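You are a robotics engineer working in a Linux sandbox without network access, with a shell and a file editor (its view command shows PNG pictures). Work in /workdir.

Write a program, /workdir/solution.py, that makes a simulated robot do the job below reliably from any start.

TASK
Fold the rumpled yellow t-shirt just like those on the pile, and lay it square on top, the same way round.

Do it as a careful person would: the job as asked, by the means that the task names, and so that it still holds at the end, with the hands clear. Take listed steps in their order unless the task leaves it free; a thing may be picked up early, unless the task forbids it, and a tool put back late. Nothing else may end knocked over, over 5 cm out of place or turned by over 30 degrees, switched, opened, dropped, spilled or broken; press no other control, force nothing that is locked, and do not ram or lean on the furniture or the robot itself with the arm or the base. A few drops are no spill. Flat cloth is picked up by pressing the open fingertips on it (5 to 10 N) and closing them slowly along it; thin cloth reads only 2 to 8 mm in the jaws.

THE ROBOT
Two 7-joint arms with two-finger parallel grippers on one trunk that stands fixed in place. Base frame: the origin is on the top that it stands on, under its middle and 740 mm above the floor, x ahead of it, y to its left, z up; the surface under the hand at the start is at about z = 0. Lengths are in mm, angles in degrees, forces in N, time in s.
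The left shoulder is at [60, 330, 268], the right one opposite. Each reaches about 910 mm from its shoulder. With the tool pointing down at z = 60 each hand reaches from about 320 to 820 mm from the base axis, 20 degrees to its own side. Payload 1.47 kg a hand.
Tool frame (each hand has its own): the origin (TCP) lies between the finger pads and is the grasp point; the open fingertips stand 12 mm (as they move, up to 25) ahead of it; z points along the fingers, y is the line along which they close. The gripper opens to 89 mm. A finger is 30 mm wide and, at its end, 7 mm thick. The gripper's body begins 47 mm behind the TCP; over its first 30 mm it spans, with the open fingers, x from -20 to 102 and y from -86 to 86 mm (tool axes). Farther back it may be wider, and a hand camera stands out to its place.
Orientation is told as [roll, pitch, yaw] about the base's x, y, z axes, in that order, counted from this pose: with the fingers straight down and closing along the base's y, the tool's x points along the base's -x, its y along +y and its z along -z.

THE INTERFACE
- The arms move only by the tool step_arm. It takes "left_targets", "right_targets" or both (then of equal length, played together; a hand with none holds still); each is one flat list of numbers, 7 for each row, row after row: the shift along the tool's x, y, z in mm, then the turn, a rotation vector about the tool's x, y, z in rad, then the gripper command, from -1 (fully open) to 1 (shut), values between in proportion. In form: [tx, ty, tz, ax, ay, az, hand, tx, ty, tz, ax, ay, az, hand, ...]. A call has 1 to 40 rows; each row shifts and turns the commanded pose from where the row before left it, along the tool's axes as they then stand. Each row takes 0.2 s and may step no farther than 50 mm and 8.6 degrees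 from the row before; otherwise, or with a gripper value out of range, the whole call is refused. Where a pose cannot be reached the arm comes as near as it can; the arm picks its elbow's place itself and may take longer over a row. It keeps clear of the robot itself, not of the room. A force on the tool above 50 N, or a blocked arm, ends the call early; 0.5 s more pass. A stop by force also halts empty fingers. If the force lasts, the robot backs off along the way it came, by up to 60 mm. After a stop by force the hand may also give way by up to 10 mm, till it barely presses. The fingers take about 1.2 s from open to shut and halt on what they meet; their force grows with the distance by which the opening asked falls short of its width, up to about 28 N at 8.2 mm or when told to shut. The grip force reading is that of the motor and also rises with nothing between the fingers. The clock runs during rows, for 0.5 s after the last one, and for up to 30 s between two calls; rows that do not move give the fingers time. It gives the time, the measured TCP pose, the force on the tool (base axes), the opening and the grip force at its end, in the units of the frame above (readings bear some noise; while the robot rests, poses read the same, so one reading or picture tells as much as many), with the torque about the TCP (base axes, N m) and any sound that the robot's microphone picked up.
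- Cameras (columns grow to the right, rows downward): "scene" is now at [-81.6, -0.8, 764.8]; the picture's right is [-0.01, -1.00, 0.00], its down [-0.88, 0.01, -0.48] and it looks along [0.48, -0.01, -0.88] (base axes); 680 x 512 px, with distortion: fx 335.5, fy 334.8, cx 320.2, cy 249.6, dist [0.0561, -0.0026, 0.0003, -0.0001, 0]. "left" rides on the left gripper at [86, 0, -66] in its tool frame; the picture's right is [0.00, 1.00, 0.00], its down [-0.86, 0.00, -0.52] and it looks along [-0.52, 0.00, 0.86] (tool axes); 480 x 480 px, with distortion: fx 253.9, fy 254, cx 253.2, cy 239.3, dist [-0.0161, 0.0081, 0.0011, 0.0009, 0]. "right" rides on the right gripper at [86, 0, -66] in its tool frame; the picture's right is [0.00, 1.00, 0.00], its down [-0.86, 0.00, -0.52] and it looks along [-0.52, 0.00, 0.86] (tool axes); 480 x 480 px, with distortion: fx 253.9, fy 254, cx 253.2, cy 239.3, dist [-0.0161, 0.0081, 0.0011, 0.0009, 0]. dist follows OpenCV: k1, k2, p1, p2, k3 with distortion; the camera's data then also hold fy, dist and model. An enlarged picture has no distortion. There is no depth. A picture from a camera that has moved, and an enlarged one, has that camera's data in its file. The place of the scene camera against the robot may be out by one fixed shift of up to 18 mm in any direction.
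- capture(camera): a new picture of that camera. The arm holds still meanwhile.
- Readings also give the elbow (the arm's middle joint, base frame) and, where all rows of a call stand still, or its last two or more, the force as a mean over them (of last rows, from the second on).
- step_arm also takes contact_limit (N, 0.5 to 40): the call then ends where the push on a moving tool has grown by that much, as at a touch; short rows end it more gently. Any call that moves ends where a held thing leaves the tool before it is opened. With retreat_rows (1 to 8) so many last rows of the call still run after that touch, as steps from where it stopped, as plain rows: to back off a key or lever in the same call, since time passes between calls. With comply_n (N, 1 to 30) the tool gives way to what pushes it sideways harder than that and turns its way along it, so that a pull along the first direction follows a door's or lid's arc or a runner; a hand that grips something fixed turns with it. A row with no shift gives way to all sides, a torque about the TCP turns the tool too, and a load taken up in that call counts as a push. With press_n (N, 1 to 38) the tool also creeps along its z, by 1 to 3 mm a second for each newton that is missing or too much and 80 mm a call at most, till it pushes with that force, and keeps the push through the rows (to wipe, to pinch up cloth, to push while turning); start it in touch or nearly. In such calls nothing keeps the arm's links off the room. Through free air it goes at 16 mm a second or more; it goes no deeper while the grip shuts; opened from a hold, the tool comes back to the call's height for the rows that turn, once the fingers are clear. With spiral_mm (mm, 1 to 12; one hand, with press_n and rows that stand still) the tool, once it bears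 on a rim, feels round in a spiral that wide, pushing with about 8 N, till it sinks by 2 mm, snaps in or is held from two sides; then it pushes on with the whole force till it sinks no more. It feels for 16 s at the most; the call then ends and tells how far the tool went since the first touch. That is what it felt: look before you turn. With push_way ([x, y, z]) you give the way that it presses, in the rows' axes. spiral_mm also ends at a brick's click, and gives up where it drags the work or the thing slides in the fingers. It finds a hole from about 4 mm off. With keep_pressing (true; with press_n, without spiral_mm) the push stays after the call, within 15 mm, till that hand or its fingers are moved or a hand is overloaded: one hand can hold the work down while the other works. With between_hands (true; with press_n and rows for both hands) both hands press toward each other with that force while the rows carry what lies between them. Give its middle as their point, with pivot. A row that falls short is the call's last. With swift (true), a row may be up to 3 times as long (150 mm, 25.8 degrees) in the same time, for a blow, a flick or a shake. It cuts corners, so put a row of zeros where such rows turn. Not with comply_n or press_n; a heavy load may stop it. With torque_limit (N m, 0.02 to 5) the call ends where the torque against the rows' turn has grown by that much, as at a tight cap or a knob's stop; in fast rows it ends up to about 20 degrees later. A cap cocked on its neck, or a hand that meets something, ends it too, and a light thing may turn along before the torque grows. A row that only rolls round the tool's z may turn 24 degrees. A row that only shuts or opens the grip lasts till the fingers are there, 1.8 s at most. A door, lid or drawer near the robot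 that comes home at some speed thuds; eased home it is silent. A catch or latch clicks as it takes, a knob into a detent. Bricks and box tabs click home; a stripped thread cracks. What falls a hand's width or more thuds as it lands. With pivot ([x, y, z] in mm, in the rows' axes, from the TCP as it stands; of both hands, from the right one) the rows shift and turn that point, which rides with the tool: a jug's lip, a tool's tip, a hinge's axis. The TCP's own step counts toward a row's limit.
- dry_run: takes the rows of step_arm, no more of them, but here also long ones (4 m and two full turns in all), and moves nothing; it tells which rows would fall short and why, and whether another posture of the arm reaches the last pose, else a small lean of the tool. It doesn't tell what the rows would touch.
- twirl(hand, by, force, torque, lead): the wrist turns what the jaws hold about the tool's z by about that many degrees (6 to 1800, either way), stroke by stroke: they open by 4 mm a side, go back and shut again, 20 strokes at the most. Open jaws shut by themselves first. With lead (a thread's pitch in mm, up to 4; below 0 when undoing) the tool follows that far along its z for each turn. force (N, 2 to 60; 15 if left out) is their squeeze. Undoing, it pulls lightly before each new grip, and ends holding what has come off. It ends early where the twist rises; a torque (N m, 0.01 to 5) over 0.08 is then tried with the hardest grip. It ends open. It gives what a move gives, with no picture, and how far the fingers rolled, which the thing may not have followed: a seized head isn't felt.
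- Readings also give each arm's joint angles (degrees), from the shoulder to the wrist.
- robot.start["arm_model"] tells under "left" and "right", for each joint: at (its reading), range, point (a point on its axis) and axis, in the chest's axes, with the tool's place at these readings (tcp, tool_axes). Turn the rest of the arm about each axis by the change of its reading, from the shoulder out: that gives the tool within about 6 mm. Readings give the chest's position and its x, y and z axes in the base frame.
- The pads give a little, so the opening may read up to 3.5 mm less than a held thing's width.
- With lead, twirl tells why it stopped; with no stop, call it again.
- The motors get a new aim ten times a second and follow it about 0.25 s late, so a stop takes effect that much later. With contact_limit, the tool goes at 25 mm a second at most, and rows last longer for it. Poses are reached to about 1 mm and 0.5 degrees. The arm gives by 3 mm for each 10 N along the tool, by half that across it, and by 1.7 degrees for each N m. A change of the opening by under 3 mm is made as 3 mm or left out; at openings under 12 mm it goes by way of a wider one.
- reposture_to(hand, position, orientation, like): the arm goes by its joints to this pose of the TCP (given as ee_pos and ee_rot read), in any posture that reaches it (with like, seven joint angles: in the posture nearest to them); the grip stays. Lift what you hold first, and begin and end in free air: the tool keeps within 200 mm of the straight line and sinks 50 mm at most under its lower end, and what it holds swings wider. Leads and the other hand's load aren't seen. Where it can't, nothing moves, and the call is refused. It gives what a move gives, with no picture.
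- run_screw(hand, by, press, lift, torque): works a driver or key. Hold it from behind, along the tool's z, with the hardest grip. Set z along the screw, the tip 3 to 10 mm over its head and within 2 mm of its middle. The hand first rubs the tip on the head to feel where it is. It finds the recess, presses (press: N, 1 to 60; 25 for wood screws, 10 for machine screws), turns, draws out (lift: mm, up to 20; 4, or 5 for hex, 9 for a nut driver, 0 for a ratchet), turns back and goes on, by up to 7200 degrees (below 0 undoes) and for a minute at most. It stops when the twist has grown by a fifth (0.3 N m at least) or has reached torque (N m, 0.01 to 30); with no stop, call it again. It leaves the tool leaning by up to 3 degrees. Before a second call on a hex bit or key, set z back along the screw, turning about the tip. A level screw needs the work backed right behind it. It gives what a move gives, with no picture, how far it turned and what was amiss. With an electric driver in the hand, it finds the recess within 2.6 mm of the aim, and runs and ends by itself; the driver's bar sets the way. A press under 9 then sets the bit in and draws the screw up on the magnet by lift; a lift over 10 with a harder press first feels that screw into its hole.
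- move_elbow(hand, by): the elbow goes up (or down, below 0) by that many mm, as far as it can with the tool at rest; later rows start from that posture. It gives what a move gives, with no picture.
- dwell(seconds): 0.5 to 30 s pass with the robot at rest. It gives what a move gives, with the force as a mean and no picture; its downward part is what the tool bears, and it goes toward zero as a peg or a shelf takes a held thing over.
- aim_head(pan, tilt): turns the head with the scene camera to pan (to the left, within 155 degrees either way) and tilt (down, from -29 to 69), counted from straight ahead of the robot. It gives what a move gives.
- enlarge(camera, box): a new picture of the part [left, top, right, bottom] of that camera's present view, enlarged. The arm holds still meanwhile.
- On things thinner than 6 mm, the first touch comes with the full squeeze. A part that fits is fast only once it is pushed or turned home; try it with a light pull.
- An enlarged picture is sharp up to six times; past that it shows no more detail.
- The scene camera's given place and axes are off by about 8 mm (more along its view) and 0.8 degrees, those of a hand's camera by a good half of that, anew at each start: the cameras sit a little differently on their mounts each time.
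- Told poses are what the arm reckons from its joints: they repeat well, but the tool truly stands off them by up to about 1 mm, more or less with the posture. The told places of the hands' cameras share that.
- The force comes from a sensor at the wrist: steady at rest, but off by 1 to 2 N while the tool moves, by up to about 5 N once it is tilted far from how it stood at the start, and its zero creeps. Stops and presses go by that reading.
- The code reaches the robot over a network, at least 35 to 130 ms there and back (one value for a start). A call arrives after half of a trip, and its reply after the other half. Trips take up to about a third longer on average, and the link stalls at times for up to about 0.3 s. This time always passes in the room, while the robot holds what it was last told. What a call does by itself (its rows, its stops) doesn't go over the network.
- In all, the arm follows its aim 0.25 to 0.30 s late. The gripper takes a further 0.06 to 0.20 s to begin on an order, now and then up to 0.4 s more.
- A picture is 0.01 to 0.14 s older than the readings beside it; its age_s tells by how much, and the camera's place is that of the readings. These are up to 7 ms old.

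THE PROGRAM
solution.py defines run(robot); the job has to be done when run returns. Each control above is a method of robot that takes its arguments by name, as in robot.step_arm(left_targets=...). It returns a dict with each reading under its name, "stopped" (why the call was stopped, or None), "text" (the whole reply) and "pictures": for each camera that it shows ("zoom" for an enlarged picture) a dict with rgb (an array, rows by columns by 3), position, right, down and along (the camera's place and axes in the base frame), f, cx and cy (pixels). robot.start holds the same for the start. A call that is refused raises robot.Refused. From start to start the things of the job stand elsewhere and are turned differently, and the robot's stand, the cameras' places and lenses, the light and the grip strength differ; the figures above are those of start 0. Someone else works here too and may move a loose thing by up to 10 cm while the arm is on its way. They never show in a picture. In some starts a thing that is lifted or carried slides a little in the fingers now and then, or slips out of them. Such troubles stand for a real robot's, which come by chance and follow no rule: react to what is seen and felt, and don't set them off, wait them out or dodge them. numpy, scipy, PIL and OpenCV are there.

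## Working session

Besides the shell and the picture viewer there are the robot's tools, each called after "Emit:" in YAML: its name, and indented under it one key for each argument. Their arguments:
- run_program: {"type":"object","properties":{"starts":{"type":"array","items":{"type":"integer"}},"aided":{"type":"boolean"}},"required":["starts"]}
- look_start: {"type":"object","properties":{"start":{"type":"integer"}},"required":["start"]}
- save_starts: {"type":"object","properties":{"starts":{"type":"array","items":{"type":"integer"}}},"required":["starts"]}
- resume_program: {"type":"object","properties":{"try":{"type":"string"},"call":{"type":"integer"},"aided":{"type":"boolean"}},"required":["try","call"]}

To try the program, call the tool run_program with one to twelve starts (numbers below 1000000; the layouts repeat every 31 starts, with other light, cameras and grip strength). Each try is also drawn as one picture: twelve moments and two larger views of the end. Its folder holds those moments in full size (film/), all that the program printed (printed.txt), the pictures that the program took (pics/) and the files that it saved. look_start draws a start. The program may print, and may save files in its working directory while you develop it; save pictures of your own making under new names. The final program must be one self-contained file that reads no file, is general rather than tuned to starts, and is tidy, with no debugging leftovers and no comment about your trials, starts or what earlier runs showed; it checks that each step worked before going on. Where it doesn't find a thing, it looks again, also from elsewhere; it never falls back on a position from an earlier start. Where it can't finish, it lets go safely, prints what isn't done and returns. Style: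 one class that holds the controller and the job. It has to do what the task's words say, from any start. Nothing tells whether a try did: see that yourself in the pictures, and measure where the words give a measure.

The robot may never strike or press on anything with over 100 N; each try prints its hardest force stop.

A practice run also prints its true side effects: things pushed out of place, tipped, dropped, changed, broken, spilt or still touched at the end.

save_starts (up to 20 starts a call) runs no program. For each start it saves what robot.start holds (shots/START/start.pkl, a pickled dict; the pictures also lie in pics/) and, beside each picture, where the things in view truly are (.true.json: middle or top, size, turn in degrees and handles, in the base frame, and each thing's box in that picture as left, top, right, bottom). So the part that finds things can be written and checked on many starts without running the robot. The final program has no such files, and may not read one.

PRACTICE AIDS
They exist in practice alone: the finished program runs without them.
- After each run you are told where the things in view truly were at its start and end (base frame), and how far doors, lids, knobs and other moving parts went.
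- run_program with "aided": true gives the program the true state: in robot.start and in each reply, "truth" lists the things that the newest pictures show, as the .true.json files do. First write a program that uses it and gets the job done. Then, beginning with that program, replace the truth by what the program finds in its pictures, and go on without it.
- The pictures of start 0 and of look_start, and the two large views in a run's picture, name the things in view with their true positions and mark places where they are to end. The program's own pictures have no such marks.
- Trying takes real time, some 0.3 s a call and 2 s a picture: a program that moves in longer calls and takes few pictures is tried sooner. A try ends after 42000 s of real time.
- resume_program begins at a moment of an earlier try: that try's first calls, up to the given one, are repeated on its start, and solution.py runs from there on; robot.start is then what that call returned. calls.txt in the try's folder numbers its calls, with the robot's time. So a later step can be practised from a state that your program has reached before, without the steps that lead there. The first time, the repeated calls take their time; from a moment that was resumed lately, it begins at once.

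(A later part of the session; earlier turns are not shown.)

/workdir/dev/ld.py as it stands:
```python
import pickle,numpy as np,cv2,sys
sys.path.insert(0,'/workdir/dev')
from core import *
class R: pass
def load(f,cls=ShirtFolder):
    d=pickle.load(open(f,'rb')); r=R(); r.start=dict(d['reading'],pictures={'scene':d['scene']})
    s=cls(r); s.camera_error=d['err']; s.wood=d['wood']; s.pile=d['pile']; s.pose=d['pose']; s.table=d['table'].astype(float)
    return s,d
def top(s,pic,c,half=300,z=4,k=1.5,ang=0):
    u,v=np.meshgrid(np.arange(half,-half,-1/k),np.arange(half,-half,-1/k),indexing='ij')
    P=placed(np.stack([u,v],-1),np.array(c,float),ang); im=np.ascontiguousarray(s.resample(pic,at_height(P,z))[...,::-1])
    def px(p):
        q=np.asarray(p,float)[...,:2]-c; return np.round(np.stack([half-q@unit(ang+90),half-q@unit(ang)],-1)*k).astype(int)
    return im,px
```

```bash
cd /workdir/runs; for s in 289 296; do echo ==== $s; awk '/CHECK/{f=1} f{print}' 020_start$s/log.txt | cut -c1-230 | head -70; done
```

```text
==== 289
CHECK FAILED the shirt does not lie square on the pile
Starting over: the shirt does not lie square on the pile.
t=204.9  rows=1 
     l [369, 343, 328, 0, 0, 0, 45] at [369.4, 342.8, 328.1] miss 0.1 F [-0.2, 0.0, 0.9] w 44.4 0.0 q [-34, -37, 23, 130, 14, 85, -17]
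     r [371, -340, 330, 0, 0, 0, 45] at [370.5, -340.1, 330.2] miss 0.2 F [0.1, 0.1, -0.2] w 45.1 0.1 q [-1, -33, -1, 130, 0, 83, -2]
t=206.5 {'swift': True} rows=2 
     l [370, 340, 330, 0, 0, 0, 50] at [370.3, 339.5, 330.0] miss 0.6 F [-0.2, -0.1, 0.5] w 49.5 0.1 q [-34, -37, 23, 130, 13, 85, -16]
     r [370, -340, 330, 0, 0, 0, 50] at [369.6, -339.9, 330.0] miss 0.4 F [0.2, 0.6, 0.1] w 49.9 0.0 q [-1, -33, -1, 130, 0, 83, -1]
pile [717.9 134.8 105.4] 0.35 daisy [730.  90.]
take {'left': [693.0, 52.0, 116.0, -24.0, 0.0, -0.0, 50.0]} 25
t=209.3 {'swift': True} rows=9 
     l [693, 52, 116, -24, 0, 0, 50] at [693.4, 52.5, 115.5] miss 1.3 F [0.5, 0.0, 0.8] w 49.5 0.0 q [6, 58, 37, 55, -32, 75, 13]
t=219.5 {'press_n': 7} rows=9 
     l [693, 52, 116, -24, 0, 0, 0] at [694.3, 50.8, 92.5] miss 23.9 F [0.4, -1.5, 7.1] w 3.3 10.4 q [6, 60, 36, 56, -33, 73, 13]
   TEXT left joints allow a turn about the tool's z of: [190.0, -180.0]
place [304.   0.  90.] 0 [107. 191.  69.  49. 156.  53. 160.]
t=223.2 {'swift': True} rows=14 
     l [304, 0, 560, 90, 0, 0, 0] at [303.4, 0.5, 556.7] miss 3.4 F [0.5, -0.4, 0.2] w 2.9 9.8 q [18, 5, 40, 54, -4, 120, 146]
t=226.4  rows=13 
     l [304, 330, 250, 90, 1, -1, 0] at [304.7, 331.4, 249.1] miss 1.8 F [0.0, -0.1, 0.5] w 2.9 9.6 q [2, -48, -2, 152, -1, 76, 91]
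zoom
dump L13
take {'right': [366.0, 247.0, 30.0, 101.0, 0.0, -0.0, 50.0]} 54
t=229.5 {'swift': True} rows=11 
     r [366, 247, 30, 101, 0, 0, 50] at [368.3, 246.6, 30.5] miss 2.5 F [-0.2, 0.3, 0.2] w 49.9 0.1 q [44, 53, 26, 76, -25, 57, -25]
t=237.9 {'press_n': 7} rows=9 
     r [368, 247, 30, 100, 0, 0, 0] at [368.6, 247.9, 24.9] miss 5.6 F [-1.1, 0.1, 7.0] w 4.0 9.9 q [44, 53, 26, 76, -25, 56, -25]
t=239.5  rows=1 
     l [304, 330, 250, 90, 1, -1, 45] at [305.2, 330.5, 249.7] miss 1.3 F [-0.3, -0.4, 0.6] w 44.9 0.0 q [2, -48, -2, 152, -1, 76, 91]
t=241.9 {'swift': True} rows=6 
     l [370, 340, 330, 0, 0, 0, 50] at [371.1, 340.3, 329.3] miss 1.3 F [-0.1, -0.3, 0.5] w 50.8 0.0 q [27, -36, -20, 130, -12, 84, 11]
place [304.   0. -90.] 0 [107. 191.  69.  49. 156.  53. 160.]
t=243.1 {'swift': True} rows=11 
     r [304, 0, 560, 90, 0, 0, 0] at [367.9, 247.0, 86.9] miss 537.5 F [0.0, 0.3, -0.3] w 4.0 9.9 q [43, 48, 28, 75, -23, 62, -26]
   TEXT right hand out of reach, approached as far as the arm can: row 2 (row 2: the arm would meet the other arm; short by 40.0 mm and 0.0 degrees) | right joints allow a turn about the tool's z of: [10.0, -60.0]
Starting over: a hand did not get to its place.
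t=244.1  rows=1 
     l [370, 340, 330, 0, 0, 0, 45] at [371.2, 340.3, 329.5] miss 1.3 F [-0.2, -0.2, 0.5] w 45.1 0.0 q [27, -36, -20, 130, -12, 84, 11]
t=245.3 {'swift': True} rows=2 
     l [370, 340, 330, 0, 0, 0, 50] at [371.2, 340.3, 329.4] miss 1.4 F [-0.2, -0.4, 0.5] w 49.9 0.1 q [27, -36, -20, 130, -12, 84, 11]
t=246.1  rows=21 
     r [315, -50, 70, 100, 0, 0, 0] at [368.1, 247.0, 87.2] miss 301.8 F [0.0, 0.3, -0.1] w 4.0 9.9 q [43, 48, 28, 75, -23, 62, -26]
   TEXT right hand out of reach, approached as far as the arm can: row 1 (row 1: the arm would meet the other arm; short by 41.0 mm and 0.0 degrees) | right joints allow a turn about the tool's z of: [50.0, -80.0]
t=247.5  rows=1 
     l [370, 340, 330, 0, 0, 0, 45] at [371.2, 340.3, 329.4] miss 1.4 F [-0.1, -0.3, 0.6] w 45.1 0.0 q [27, -36, -20, 130, -12, 84, 11]
     r [368, 247, 87, 100, 0, 0, 45] at [368.1, 247.0, 87.1] miss 0.1 F [0.1, 0.2, -0.1] w 44.9 0.0 q [43, 48, 28, 75, -23, 62, -26]
t=248.3 {'swift': True} rows=8 
     l [370, 340, 330, 0, 0, 0, 50] at [371.2, 340.3, 329.4] miss 1.4 F [-0.1, -0.3, 0.5] w 45.1 0.2 q [27, -36, -20, 130, -12, 84, 11]
     r [370, -340, 330, 0, 0, 0, 50] at [368.1, 247.1, 88.2] miss 634.9 F [-0.4, -0.2, 0.0] w 44.9 0.1 q [43, 48, 28, 75, -23, 62, -26]
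   TEXT right hand out of reach, approached as far as the arm can: row 1 (row 1: the arm would meet the other arm; short by 49.0 mm and 0.0 degrees) | left joints allow a turn about the tool's z of: [0.0, -170.0] | right joints al
refused it found no way there; nothing moved
t=251.9  rows=14 
     r [370, -340, 330, 0, 0, 0, 50] at [370.2, -340.2, 331.5] miss 1.5 F [0.0, 0.0, -0.1] w 49.9 0.0 q [-2, -33, 0, 130, 0, 83, -2]
pile [683.3 122.5  95.6] 0.84 daisy [689.  80.]
zoom
dump L14
take {'left': [388.0, 253.0, 30.0, -89.0, 0.0, -0.0, 50.0]} 29
t=255.4 {'swift': True} rows=10 
     l [388, 253, 30, -89, 0, 0, 50] at [388.7, 254.1, 30.0] miss 1.6 F [-0.3, -0.5, 1.0] w 49.9 0.0 q [60, 1, -46, 156, 0, 24, -76]
t=259.0 {'press_n': 7} rows=9 
     l [388, 253, 30, -89, 0, 0, 0] at [389.3, 253.6, 27.3] miss 3.5 F [-1.6, -0.1, 7.1] w 5.3 20.3 q [60, 2, -46, 156, 3, 23, -78]
place [304.   0.  90.] 0 [107. 191.  69.  49. 156.  53. 160.]
t=263.9 {'swift': True} rows=21 
     l [304, 0, 560, 90, 0, 0, 0] at [302.3, 0.3, 557.7] miss 2.9 F [-0.5, -0.2, -0.1] w 5.3 20.0 q [37, 4, 19, 54, -2, 120, 145]
TIMEOUT
==== 296
CHECK FAILED cloth sticks out of the pile
Starting over: cloth sticks out of the pile.
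t=228.9  rows=1 
     l [370, 340, 330, 0, 0, 0, 45] at [369.7, 339.8, 330.1] miss 0.4 F [-0.3, -0.2, -0.2] w 45.6 0.1 q [19, -34, -15, 130, -8, 84, 7]
     r [371, -340, 330, 0, 0, 0, 45] at [370.1, -340.2, 330.0] miss 0.7 F [-0.1, 0.4, 0.1] w 45.1 0.0 q [-1, -33, -1, 130, -1, 83, -1]
t=230.5 {'swift': True} rows=2 
     l [370, 340, 330, 0, 0, 0, 50] at [369.7, 339.8, 330.1] miss 0.4 F [-0.3, -0.2, -0.3] w 50.4 0.0 q [19, -34, -15, 130, -8, 84, 7]
     r [370, -340, 330, 0, 0, 0, 50] at [369.1, -340.1, 330.9] miss 1.3 F [-0.3, 0.4, -0.1] w 50.4 0.2 q [-1, -33, -1, 130, -1, 83, -1]
pile [410.7 396.3 166.7] 0.41 daisy [455. 386.]
take {'left': [454.0, 336.0, 116.0, 1.0, 0.0, 0.0, 50.0]} 23
t=232.8 {'swift': True} rows=6 
     l [454, 336, 116, 1, 0, 0, 50] at [453.1, 335.9, 116.0] miss 0.9 F [-0.3, -0.1, -0.2] w 50.4 0.0 q [20, -4, -20, 142, -2, 43, 2]
t=238.2 {'press_n': 7} rows=9 
     l [454, 336, 116, 1, 0, 0, 0] at [454.9, 336.6, 95.3] miss 21.0 F [-0.3, 1.9, 6.9] w 6.3 15.0 q [20, -2, -20, 143, -1, 38, 1]
   TEXT left joints allow a turn about the tool's z of: [170.0, -170.0]
place [304. -36.  90.] 13 [ 58.  46.  71.  52. 121.  49. 160.]
t=241.4 {'swift': True} rows=12 
     l [304, -36, 560, 90, 0, 0, 0] at [301.9, -35.8, 557.4] miss 3.3 F [-0.4, -0.7, -0.6] w 4.8 23.3 q [29, 6, 32, 54, -4, 114, 149]
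t=244.9  rows=14 
     l [304, 294, 250, 90, 0, -1, 0] at [302.4, 295.7, 249.7] miss 2.4 F [-0.4, -0.3, -1.1] w 4.8 24.0 q [15, -49, -6, 152, -4, 76, 102]
zoom
dump L14
Starting over: the shirt is not where it was laid.
t=246.2  rows=1 
     r [370, -340, 330, 0, 0, 0, 45] at [369.1, -340.1, 330.9] miss 1.3 F [0.2, 0.2, -0.1] w 45.1 0.0 q [-1, -33, -1, 130, -1, 83, -1]
t=247.5 {'swift': True} rows=2 
     r [370, -340, 330, 0, 0, 0, 50] at [369.1, -340.1, 330.9] miss 1.3 F [0.0, 0.1, -0.1] w 50.4 0.2 q [-1, -33, -1, 130, -1, 83, -1]
t=252.1  rows=20 
     l [340, -48, 70, 90, 0, -1, 0] at [340.1, -47.4, 70.8] miss 1.0 F [-0.2, -0.4, 0.0] w 4.8 24.6 q [36, 14, 17, 129, -7, 37, 148]
t=253.6  rows=1 
     l [340, -48, 70, 90, 0, -1, 45] at [339.8, -47.4, 70.7] miss 0.9 F [-0.4, -0.4, -0.1] w 44.7 0.0 q [36, 14, 17, 129, -7, 37, 148]
     r [370, -340, 330, 0, 0, 0, 45] at [369.1, -340.0, 330.9] miss 1.3 F [-0.1, 0.4, -0.1] w 45.1 0.0 q [-1, -33, -1, 130, -1, 83, -1]
t=256.2 {'swift': True} rows=7 
     l [370, 340, 330, 0, 0, 0, 50] at [370.2, 340.8, 330.7] miss 1.1 F [-0.3, -0.5, -0.4] w 51.2 0.0 q [32, -37, -24, 129, -14, 85, 13]
     r [370, -340, 330, 0, 0, 0, 50] at [369.3, -340.2, 330.6] miss 0.9 F [-0.1, 0.1, 0.0] w 49.1 0.1 q [-1, -33, -1, 130, 0, 83, -1]
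pile [394.6 371.  150.9] 0.94 daisy [432. 348.]
zoom
dump L15
take {'right': [525.0, -20.0, 30.0, -10.0, 0.0, -0.0, 50.0]} 24
t=259.4 {'swift': True} rows=9 
     r [525, -20, 30, -10, 0, 0, 50] at [525.0, -19.7, 31.4] miss 1.0 F [-0.3, 0.1, -0.3] w 49.1 0.0 q [18, 34, 18, 107, -15, 42, 54]
t=263.5 {'press_n': 7} rows=9 
     r [525, -20, 30, -10, 0, 0, 0] at [526.8, -17.8, 26.9] miss 4.2 F [0.4, 1.5, 6.7] w 4.8 15.0 q [18, 34, 18, 107, -15, 40, 54]
place [304.   0. -90.] 0 [107. 191.  69.  49. 156.  53. 160.]
t=266.7 {'swift': True} rows=12 
     r [304, 0, 560, -90, 0, 0, 0] at [305.0, 3.4, 556.0] miss 5.3 F [0.1, -0.1, -0.4] w 4.4 14.0 q [31, 7, 28, 52, -4, 121, 146]
TIMEOUT
```

```bash
cd /workdir/dev; cat g2.py g7.py st.py mkres.py; ls ../runs/020_start296 ../runs/020_start296/pics | head -120
```

```text
"""g2.py RUN start[,start] from to cols width: zoom pictures of tries with labels"""
import sys,glob,cv2,numpy as np
run,starts,a,b,cols,w=sys.argv[1],sys.argv[2].split(','),*map(int,sys.argv[3:7]); ims=[]
for st in starts:
    r=f'../runs/{run}_start{st}'; Z=sorted(glob.glob(r+'/pics/*_zoom.png')); lab=[]
    for l in open(r+'/log.txt'):
        if l.startswith('zoom'): lab.append('')
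        elif lab and l.startswith(('dump','hanging','flat')): lab[-1]+=' '+' '.join(l.split()[1:3])[:14]
    for i in range(len(Z))[a:b]:
        im=cv2.imread(Z[i]); k=w/max(im.shape[:2]); im=cv2.resize(im,None,fx=k,fy=k,interpolation=cv2.INTER_AREA); h=int(w*.76); o=np.zeros((h,w,3),np.uint8); im=im[:h,:w]; o[:im.shape[0],:im.shape[1]]=im
        cv2.putText(o,f"{st} #{i} c{Z[i].split('/')[-1][:3]}{lab[i] if i<len(lab) else ''}",(3,14),0,.5,(255,255,0),1); ims.append(o)
    while len(ims)%cols: ims.append(ims[0]*0)
cv2.imwrite('/tmp/a.png',np.vstack([np.hstack(ims[i:i+cols]) for i in range(0,len(ims),cols)]))
"""g7.py cols k RUN... : bare / laid surveys from the hand camera"""
import sys,re,glob,pickle,numpy as np,cv2
exec(open('core.py').read()+open('job.py').read())
import ld
cols,k=int(sys.argv[1]),float(sys.argv[2]); ims=[]
for run in sys.argv[3:]:
  for r in sorted(glob.glob(f'../runs/{run}*')):
    L=open(r+'/log.txt').read()
    for m in re.finditer(r'dump (P\d+)\n(?:(?:t=|   |truth).*\n)*survey.*\n(laid.*)?',L):
        if not m[2]: continue
        s,d=ld.load(f'{r}/{m[1]}.pkl',ShirtFolder); s.camera_error=np.zeros(6)
        im,px=ld.top(s,d['pic'],s.pile[:2],150,z=73,k=k,ang=s.pile[2]); cv2.polylines(im,[px(placed(FOLDED_OUTLINE*PILE_SIZE,s.pile[:2],s.pile[2]))],True,(255,0,0),1)
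        cv2.putText(im,r.split('start')[1]+m[1]+' '+re.sub(r'\. *',' ',m[2][5:]),(3,13),0,.42,(255,255,0),1); ims.append(cv2.resize(im,(int(300*k),)*2))
while len(ims)%cols: ims.append(ims[0]*0)
cv2.imwrite('/tmp/a.png',np.vstack([np.hstack(ims[i:i+cols]) for i in range(0,len(ims),cols)]))
"""st.py RUN...: height maps of landings by plane sweep"""
import sys,re,glob,pickle,numpy as np,cv2
exec(open('core.py').read()+open('job.py').read())
import ld
ims=[]
for run in sys.argv[1:]:
  for f in sorted(glob.glob(f'../runs/{run}*/S*_0.pkl')):
    r,n=f.rsplit('/S',1); n=n[:2]
    s,d=ld.load(f'{r}/P{n}.pkl',ShirtFolder); P=[d['pic']]+[pickle.load(open(f'{r}/S{n}_{i}.pkl','rb'))['pic'] for i in(0,1)]
    g=np.stack(np.meshgrid(np.arange(135,-135,-1.),np.arange(125,-125,-1.),indexing='ij'),-1); xy=placed(g,s.pile[:2],s.pile[2])
    Z=np.arange(55,130,1.5); C=[]; V=[]
    for z in Z:
        I=[s.resample(p,at_height(xy,z),np.zeros(6)) for p in P]; V.append(I[0])
        I=[np.log(i.astype('f4').mean(-1)+5) for i in I]; I=[cv2.GaussianBlur(i,(0,0),1.2)-cv2.GaussianBlur(i,(0,0),5) for i in I]
        b=lambda a:cv2.GaussianBlur(a,(0,0),7)
        C.append(sum(b(I[i]*I[j])/np.sqrt(b(I[i]**2)*b(I[j]**2)+1e-9) for i,j in((0,1),(0,2),(1,2))))
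    C=np.array(C); k=C.argmax(0); H=ndimage.median_filter(Z[k],7); q=C.max(0)/3
    rgb=np.take_along_axis(np.array(V),np.searchsorted(Z,H)[None,...,None].clip(0,len(Z)-1),0)[0]
    c=cv2.applyColorMap(((H-62)*255/55).clip(0,255).astype('u1'),cv2.COLORMAP_JET); c[q<.45]=0
    core=(abs(g[...,0])<85)&(abs(g[...,1])<65)&(q>.45); pc=np.percentile(H[core],[5,50,95]).round()
    im=np.hstack([V[14][...,::-1],c]).copy(); cv2.putText(im,f"{r[-7:]} {pc}",(3,13),0,.45,(255,255,0),1); ims.append(im); print(r,pc,H[core].std().round(1))
while len(ims)%3: ims.append(ims[0]*0)
cv2.imwrite('/tmp/a.png',np.vstack([np.hstack(ims[i:i+3]) for i in range(0,len(ims),3)]))
"""usage: mkres.py PKL script.py : builds solution.py for a resume with the state of that dump"""
import sys,pickle,numpy as np
d=pickle.load(open(sys.argv[1],'rb'))
state=f"STATE=dict(err={d['err'].tolist()},wood={d['wood'].tolist()},pile={d['pile'].tolist()})\n"
boot='''
class Resumed(Logged):
    limit=2000
    def __init__(s,robot):
        st=robot.start; cap=robot.capture(camera='scene'); st.setdefault('pictures',{})['scene']=cap['pictures']['scene']
        super().__init__(robot); s.reading=robot.dwell(seconds=0.5)
        s.camera_error=np.array(STATE['err']); s.pile=np.array(STATE['pile'])
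        for h in HANDS: s.adopt(h); s.pose[h][6]=s.reading[h+'_gripper_width'] if s.reading[h+'_gripper_width']>20 else 0
        s.find_table(s.scene); s.wood=np.array(STATE['wood']); s.map_room()
    def cam(s,*hands):
        for h in hands: s.robot.capture(camera=h)
def run(robot):
    import traceback
    try: Exp(robot).script()
    except Exception: print(traceback.format_exc())
'''
src=''.join(open('/workdir/dev/'+f).read() for f in('core.py','job.py','log.py'))+state+boot+open(sys.argv[2]).read()
open('/workdir/solution.py','w').write(src)
../runs/020_start296:
L02.pkl
L03.pkl
L04.pkl
L05.pkl
L06.pkl
L07.pkl
L08.pkl
L09.pkl
L10.pkl
L14.pkl
L15.pkl
P01.pkl
P11.pkl
P12.pkl
P13.pkl
S13_0.pkl
S13_1.pkl
calls.txt
film
film.png
log.txt
pics
printed.txt
solution.py

../runs/020_start296/pics:
000_left.json
000_left.png
000_right.json
000_right.png
000_scene.json
000_scene.png
005_scene.json
005_scene.png
007_zoom.json
007_zoom.png
009_zoom.json
009_zoom.png
012_zoom.json
012_zoom.png
014_scene.json
014_scene.png
015_scene.json
015_scene.png
016_zoom.json
016_zoom.png
017_scene.json
017_scene.png
018_scene.json
018_scene.png
019_zoom.json
019_zoom.png
026_zoom.json
026_zoom.png
033_zoom.json
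033_zoom.png
036_zoom.json
036_zoom.png
044_zoom.json
044_zoom.png
047_zoom.json
047_zoom.png
054_zoom.json
054_zoom.png
060_scene.json
060_scene.png
061_zoom.json
061_zoom.png
067_zoom.json
067_zoom.png
072_scene.json
072_scene.png
073_zoom.json
073_zoom.png
079_zoom.json
079_zoom.png
084_scene.json
084_scene.png
085_zoom.json
085_zoom.png
095_zoom.json
095_zoom.png
104_zoom.json
104_zoom.png
105_scene.json
105_scene.png
106_zoom.json
106_zoom.png
108_left.json
108_left.png
115_zoom.json
115_zoom.png
123_left.json
123_left.png
126_left.json
126_left.png
128_left.json
128_left.png
132_scene.json
132_scene.png
138_zoom.json
138_zoom.png
144_scene.json
144_scene.png
145_scene.json
145_scene.png
146_zoom.json
146_zoom.png
```

```bash
cd /workdir/runs; python3 -c "
import cv2,numpy as np,glob
fs=['020_start296/pics/138_zoom.png','020_start296/pics/146_zoom.png']+sorted(glob.glob('020_start289/pics/*_zoom.png'))[-2:]+sorted(glob.glob('020_start283/pics/*_zoom.png'))[-2:]+sorted(glob.glob('020_start288/pics/*_zoom.png'))[-2:]
ims=[]
for f in fs:
    im=cv2.imread(f); k=440/max(im.shape[:2]); im=cv2.resize(im,None,fx=k,fy=k,interpolation=cv2.INTER_AREA); o=np.zeros((440,440,3),'u1'); o[:im.shape[0],:im.shape[1]]=im; cv2.putText(o,f[4:],(3,14),0,.5,(255,255,0),1); ims.append(o)
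cv2.imwrite('/tmp/a.png',np.vstack([np.hstack(ims[:4]),np.hstack(ims[4:])]))
"; for s in 283 288; do echo ==== $s; awk '/CHECK/{f=1} f{print}' 020_start$s/log.txt | grep -v '^    ' | cut -c1-200 | head -40; done
```

```text
==== 283
CHECK FAILED the shirt does not lie square on the pile
Starting over: the shirt does not lie square on the pile.
t=234.9  rows=1 
t=236.5 {'swift': True} rows=2 
pile [ 285.2 -224.6   14.1] 0.31 daisy [ 241. -236.]
take {'right': [205.0, -202.0, 120.0, 41.0, -15.0, -13.0, 50.0]} 94
t=238.8 {'swift': True} rows=7 
t=249.9 {'press_n': 7} rows=9 
   TEXT right joints allow a turn about the tool's z of: [230.0, -240.0]
place [472. 120. -75.] 397 [ 36. 168.  38. 135.  52.  66. 160.]
t=253.9 {'swift': True} rows=16 
t=257.1  rows=13 
zoom
dump L14
take {'left': [559.0, -54.0, 30.0, -72.0, -0.0, 0.0, 50.0]} 39
t=259.7 {'swift': True} rows=9 
t=268.1 {'press_n': 7} rows=9 
TIMEOUT
==== 288
CHECK FAILED the shirt does not lie square on the pile
Starting over: the shirt does not lie square on the pile.
t=246.0  rows=1 
t=247.7 {'swift': True} rows=2 
pile [ 410.4 -393.2   17.4] 0.47 daisy [ 367. -407.]
pile [ 410.4 -393.2   17.4] 0.47 daisy [ 367. -407.]
zoom
dump P14
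pile [ 409.7 -393.3   18. ] 0.47 daisy [ 366. -408.]
place [280.  24.   0.] 6 [ 87.  55.  47. 142. 109. 165. 160. 162. 157.]
take {'right': [343.0, -415.0, 116.0, -17.0, 0.0, -0.0, 50.0]} 24
t=250.8 {'swift': True} rows=6 
t=258.1 {'press_n': 7} rows=9 
   TEXT right joints allow a turn about the tool's z of: [220.0, -220.0]
place [544.   0. -90.] 0 [ 55.  45.  53. 154. 192.  46. 160.]
t=261.6 {'swift': True} rows=14 
t=265.1  rows=14 
TIMEOUT
```

View /tmp/a.png

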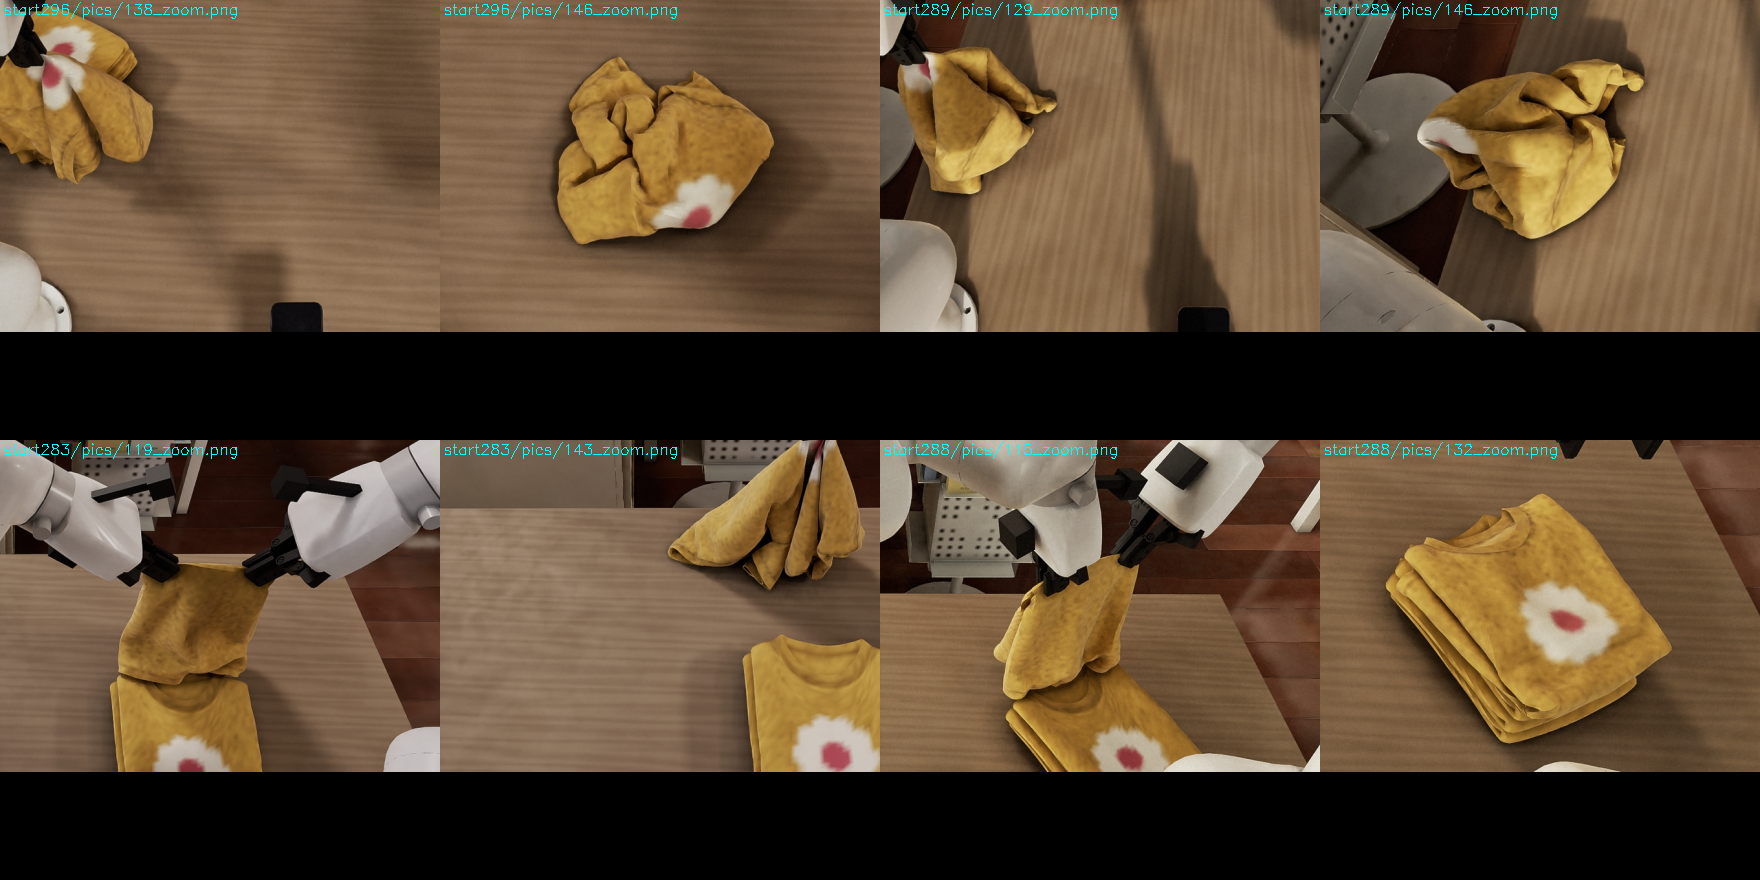

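```bash
cd /workdir/dev; python3 st.py 020; grep -h truth ../runs/020*/log.txt | cut -c1-260
```

```text
../runs/020_start279 [ 74.  92. 103.] 8.8
../runs/020_start283 [ 84.  92. 109.] 8.1
../runs/020_start287 [76. 86. 98.] 6.8
../runs/020_start288 [ 84.  92. 100.] 6.0
../runs/020_start289 [ 84.  97. 108.] 7.8
../runs/020_start292 [ 85.  96. 106.] 6.5
../runs/020_start293 [ 94. 106. 121.] 8.8
../runs/020_start295 [78. 85. 97.] 6.5
../runs/020_start296 [74. 86. 96.] 6.6
../runs/020_start307 [80. 86. 98.] 5.6
truth [{'name': 'daisy t-shirt', 'centre': [260.0, -259.0, 79.0], 'corners': [[391.0, -255.0, 75.0], [226.0, -148.0, 71.0], [143.0, -275.0, 83.0], [293.0, -388.0, 80.0]], 'top_z': 109.0, 'own_corners': [[351.0, -287.0, 84.0], [288.0, -382.0, 60.0], [295.0, -27
truth [{'name': 'daisy t-shirt', 'centre': [264.0, -216.0, 78.0], 'corners': [[354.0, -128.0, 81.0], [175.0, -130.0, 83.0], [164.0, -286.0, 75.0], [346.0, -326.0, 77.0]], 'top_z': 108.0, 'own_corners': [[347.0, -186.0, 78.0], [351.0, -296.0, 64.0], [312.0, -22
truth [{'name': 'daisy t-shirt', 'centre': [319.0, 478.0, 78.0], 'corners': [[192.0, 519.0, 67.0], [265.0, 359.0, 70.0], [430.0, 446.0, 84.0], [375.0, 596.0, 76.0]], 'top_z': 106.0, 'own_corners': [[244.0, 408.0, 72.0], [229.0, 464.0, 68.0], [294.0, 430.0, 86.
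truth [{'name': 'daisy t-shirt', 'centre': [373.0, -368.0, 78.0], 'corners': [[505.0, -406.0, 92.0], [430.0, -248.0, 78.0], [254.0, -339.0, 73.0], [320.0, -481.0, 81.0]], 'top_z': 101.0, 'own_corners': [[432.0, -272.0, 73.0], [465.0, -422.0, 85.0], [406.0, -33
truth [{'name': 'daisy t-shirt', 'centre': [705.0, 111.0, 73.0], 'corners': [[785.0, 209.0, 48.0], [603.0, 209.0, 72.0], [610.0, 13.0, 79.0], [784.0, 16.0, 87.0]], 'top_z': 101.0, 'own_corners': [[670.0, 192.0, 68.0], [797.0, 165.0, 7.0], [737.0, 200.0, 63.0],
truth [{'name': 'daisy t-shirt', 'centre': [270.0, -400.0, 79.0], 'corners': [[393.0, -346.0, 94.0], [217.0, -287.0, 75.0], [151.0, -446.0, 77.0], [324.0, -524.0, 90.0]], 'top_z': 107.0, 'own_corners': [[368.0, -373.0, 92.0], [334.0, -508.0, 64.0], [315.0, -37
truth [{'name': 'daisy t-shirt', 'centre': [353.0, -277.0, 83.0], 'corners': [[468.0, -229.0, 89.0], [273.0, -188.0, 78.0], [254.0, -342.0, 72.0], [454.0, -363.0, 76.0]], 'top_z': 118.0, 'own_corners': [[423.0, -264.0, 82.0], [414.0, -346.0, 81.0], [386.0, -27
truth [{'name': 'daisy t-shirt', 'centre': [290.0, -441.0, 80.0], 'corners': [[383.0, -364.0, 98.0], [202.0, -353.0, 71.0], [191.0, -512.0, 81.0], [385.0, -536.0, 75.0]], 'top_z': 112.0, 'own_corners': [[389.0, -384.0, 65.0], [361.0, -506.0, 71.0], [330.0, -39
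truth [{'name': 'daisy t-shirt', 'centre': [390.0, 364.0, 80.0], 'corners': [[257.0, 325.0, 68.0], [446.0, 261.0, 80.0], [517.0, 392.0, 75.0], [322.0, 490.0, 74.0]], 'top_z': 107.0, 'own_corners': [[328.0, 369.0, 84.0], [356.0, 409.0, 69.0], [329.0, 343.0, 87.
truth [{'name': 'daisy t-shirt', 'centre': [394.0, -314.0, 76.0], 'corners': [[511.0, -387.0, 75.0], [471.0, -211.0, 96.0], [281.0, -251.0, 73.0], [314.0, -413.0, 76.0]], 'top_z': 107.0, 'own_corners': [[453.0, -254.0, 85.0], [512.0, -375.0, 76.0], [435.0, -26
```

View /tmp/a.png

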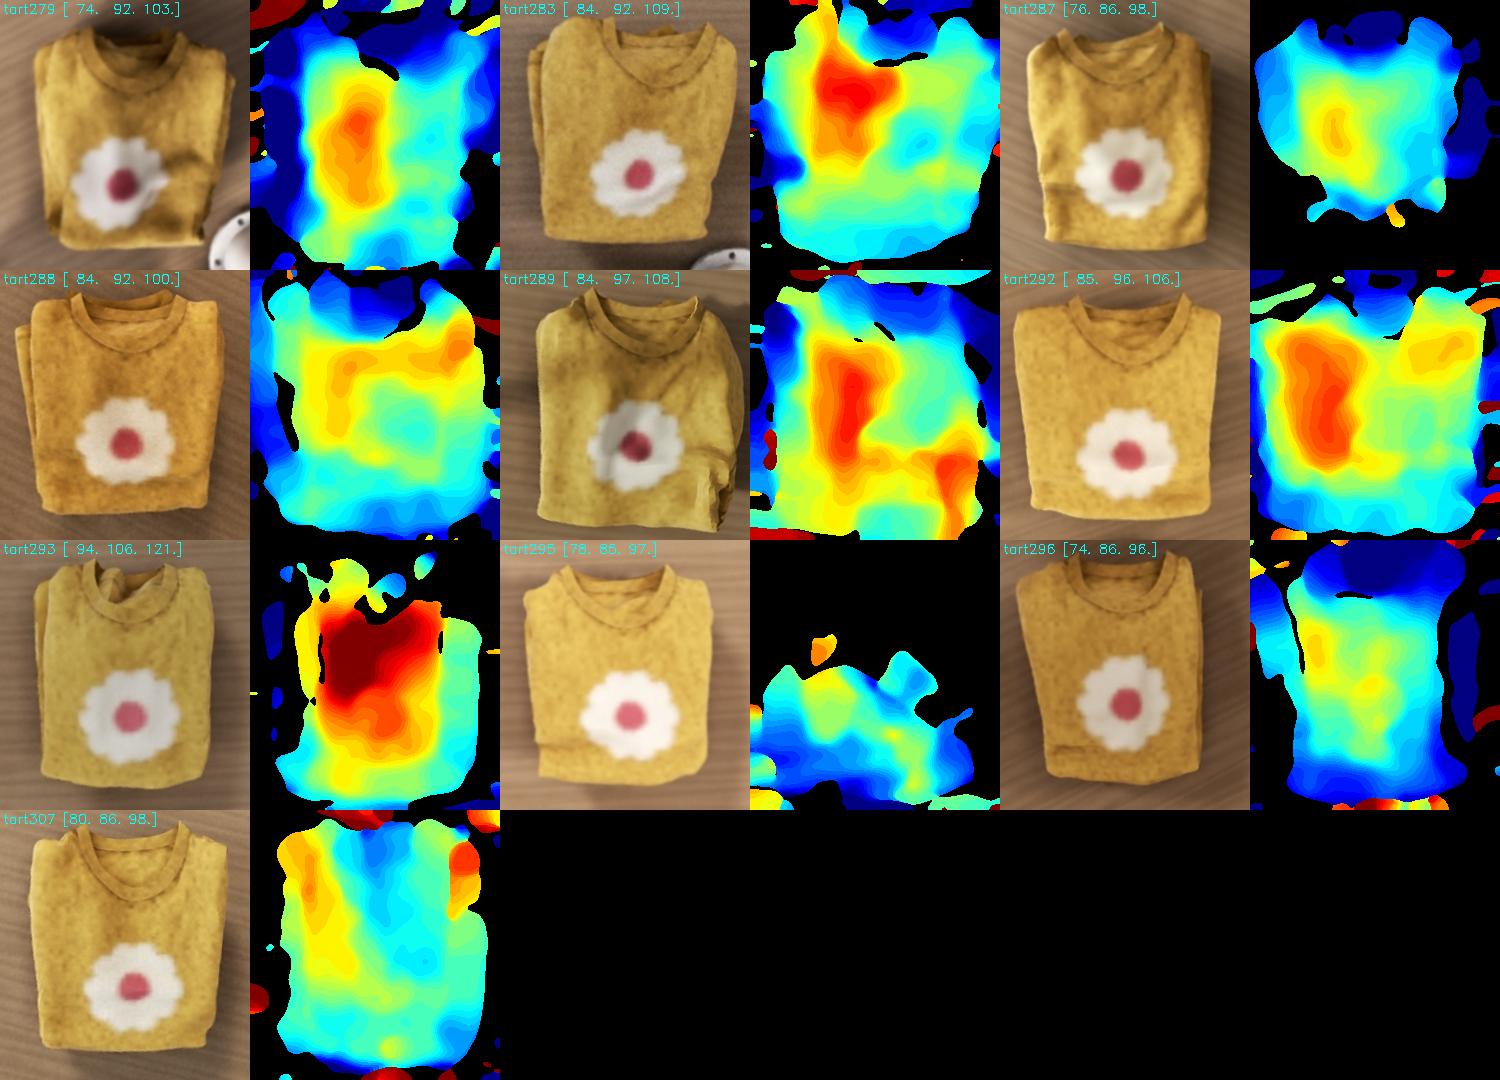

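```bash
cd /workdir/dev; cat g8.py ld.py; python3 g8.py 300 020_start293 020_start279 020_start292 020_start283 020_start307 020_start287
```

```text
"""g8.py w RUN_START...: strip, carried, laid"""
import sys,re,glob,pickle,numpy as np,cv2
exec(open('core.py').read()+open('job.py').read())
import ld
w=int(sys.argv[1]); rows=[]
def fit(im,t=''):
    k=w/max(im.shape[:2]); im=cv2.resize(im,None,fx=k,fy=k,interpolation=cv2.INTER_AREA); o=np.zeros((w,w,3),np.uint8); im=im[:w,:w]; o[:im.shape[0],:im.shape[1]]=im
    cv2.putText(o,t,(3,13),0,.42,(255,255,0),1); return o
for a in sys.argv[2:]:
    run,st=a.split('_'); r=f'../runs/{run}_start{st}'; Z=sorted(glob.glob(r+'/pics/*_zoom.png')); n=-1; row=[]; last=None; prev=''
    for l in open(r+'/log.txt'):
        if l.startswith('zoom'):
            n+=1
        if l.startswith('t=') and prev.startswith('zoom') and row: row.append(fit(cv2.imread(Z[n]),'carried'))
        if l.startswith('dump'): looks=(last,l.split()[1]); last=looks[1]
        if l.startswith('flat'): fl=last
        if l.startswith('strip'):
            f=np.array(re.search(r'\[(.*?)\]',l)[1].split(),float); row=[]
            for nm in (fl,*looks):
                s,d=ld.load(f'{r}/{nm}.pkl',ShirtFolder); im,px=ld.top(s,d['pic'],placed([215,0],f[:2],f[2]),250,k=w/500,ang=f[2],z=8)
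                cv2.polylines(im,[px(placed([[0,90],[440,90],[440,-90],[0,-90]],f[:2],f[2]))],True,(255,0,0),1); row.append(fit(im,st+nm))
        if l.startswith('laid'):
            s,d=ld.load(f'{r}/{last}.pkl',ShirtFolder); s.camera_error=np.zeros(6)
            im,px=ld.top(s,d['pic'],s.pile[:2],150,z=78,k=w/300,ang=s.pile[2]); cv2.polylines(im,[px(placed(FOLDED_OUTLINE*PILE_SIZE,s.pile[:2],s.pile[2]))],True,(255,0,0),1)
            row.append(fit(im,re.sub(r'\. *',' ',l[5:-1]))); break
        prev=l
    if row: rows.append(np.hstack((row+[row[0]*0]*5)[:5]))
cv2.imwrite('/tmp/a.png',np.vstack(rows))
import pickle,numpy as np,cv2,sys
sys.path.insert(0,'/workdir/dev')
from core import *
class R: pass
def load(f,cls=ShirtFolder):
    d=pickle.load(open(f,'rb')); r=R(); r.start=dict(d['reading'],pictures={'scene':d['scene']})
    s=cls(r); s.camera_error=d['err']; s.wood=d['wood']; s.pile=d['pile']; s.pose=d['pose']; s.table=d['table'].astype(float)
    return s,d
def top(s,pic,c,half=300,z=4,k=1.5,ang=0):
    u,v=np.meshgrid(np.arange(half,-half,-1/k),np.arange(half,-half,-1/k),indexing='ij')
    P=placed(np.stack([u,v],-1),np.array(c,float),ang); im=np.ascontiguousarray(s.resample(pic,at_height(P,z))[...,::-1])
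    def px(p):
        q=np.asarray(p,float)[...,:2]-c; return np.round(np.stack([half-q@unit(ang+90),half-q@unit(ang)],-1)*k).astype(int)
    return im,pxTraceback (most recent call last):
  File "/workdir/dev/g8.py", line 11, in <module>
    for l in open(r+'/log.txt'):
             ~~~~^^^^^^^^^^^^^^
FileNotFoundError: [Errno 2] No such file or directory: '../runs/020_startstart293/log.txt'
```

View /tmp/a.png

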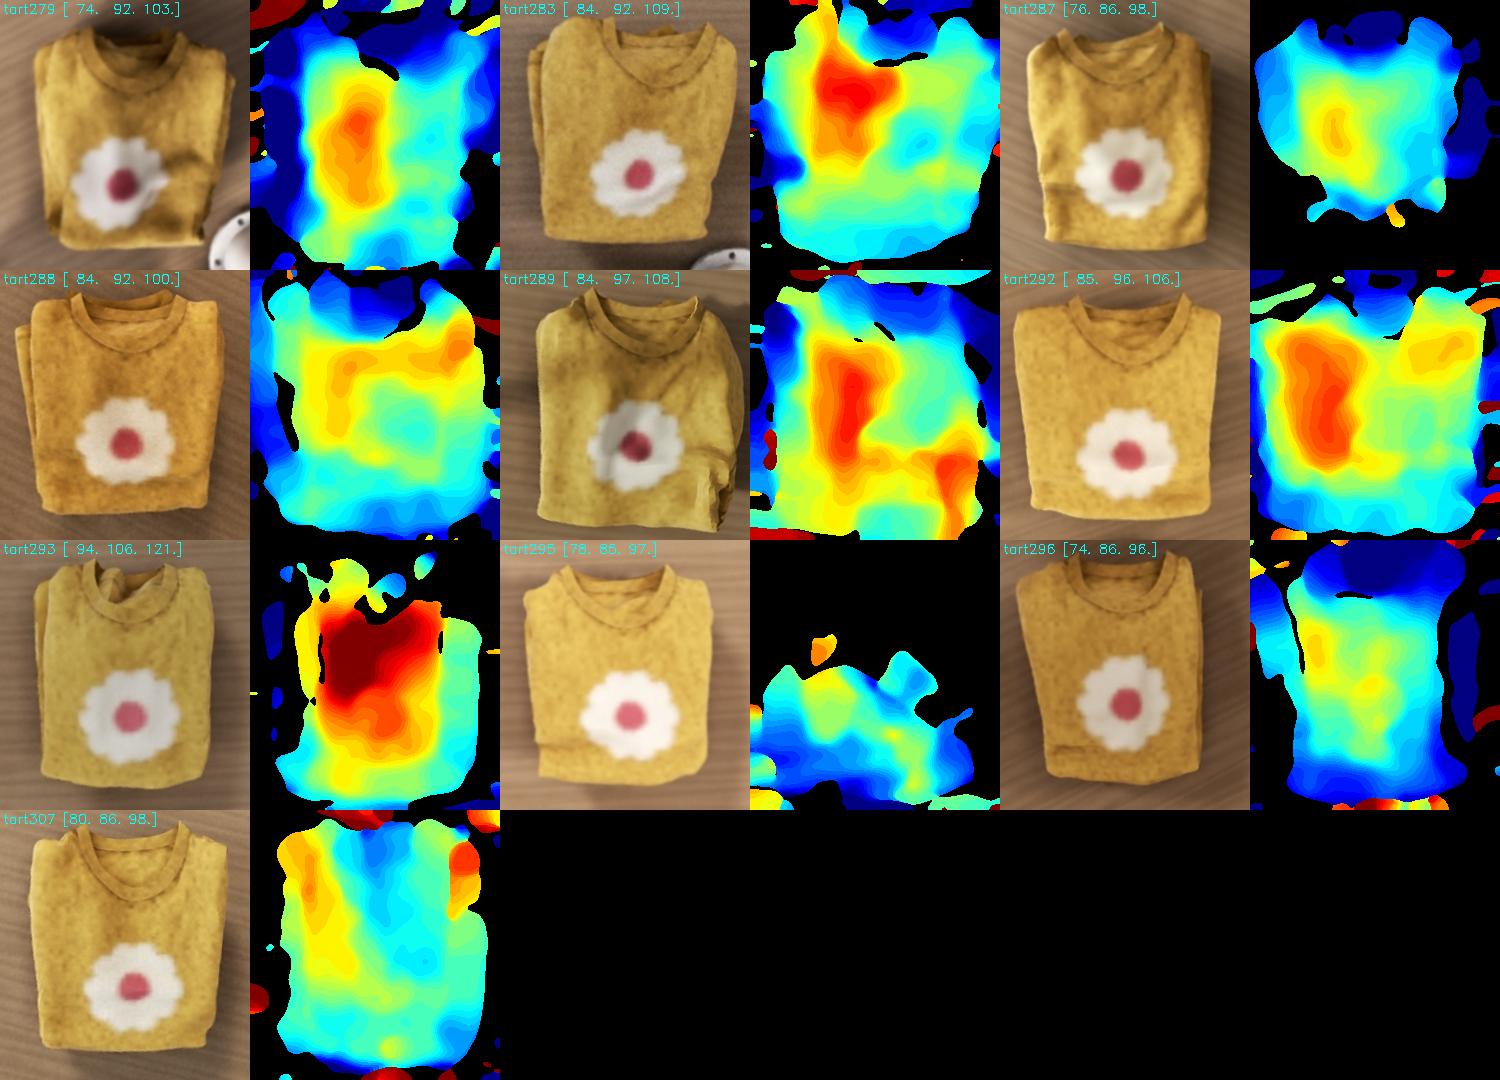

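```bash
cd /workdir/dev; python3 g8.py 300 020_293 020_279 020_292 020_283 020_307
```

```text
(no output)
```

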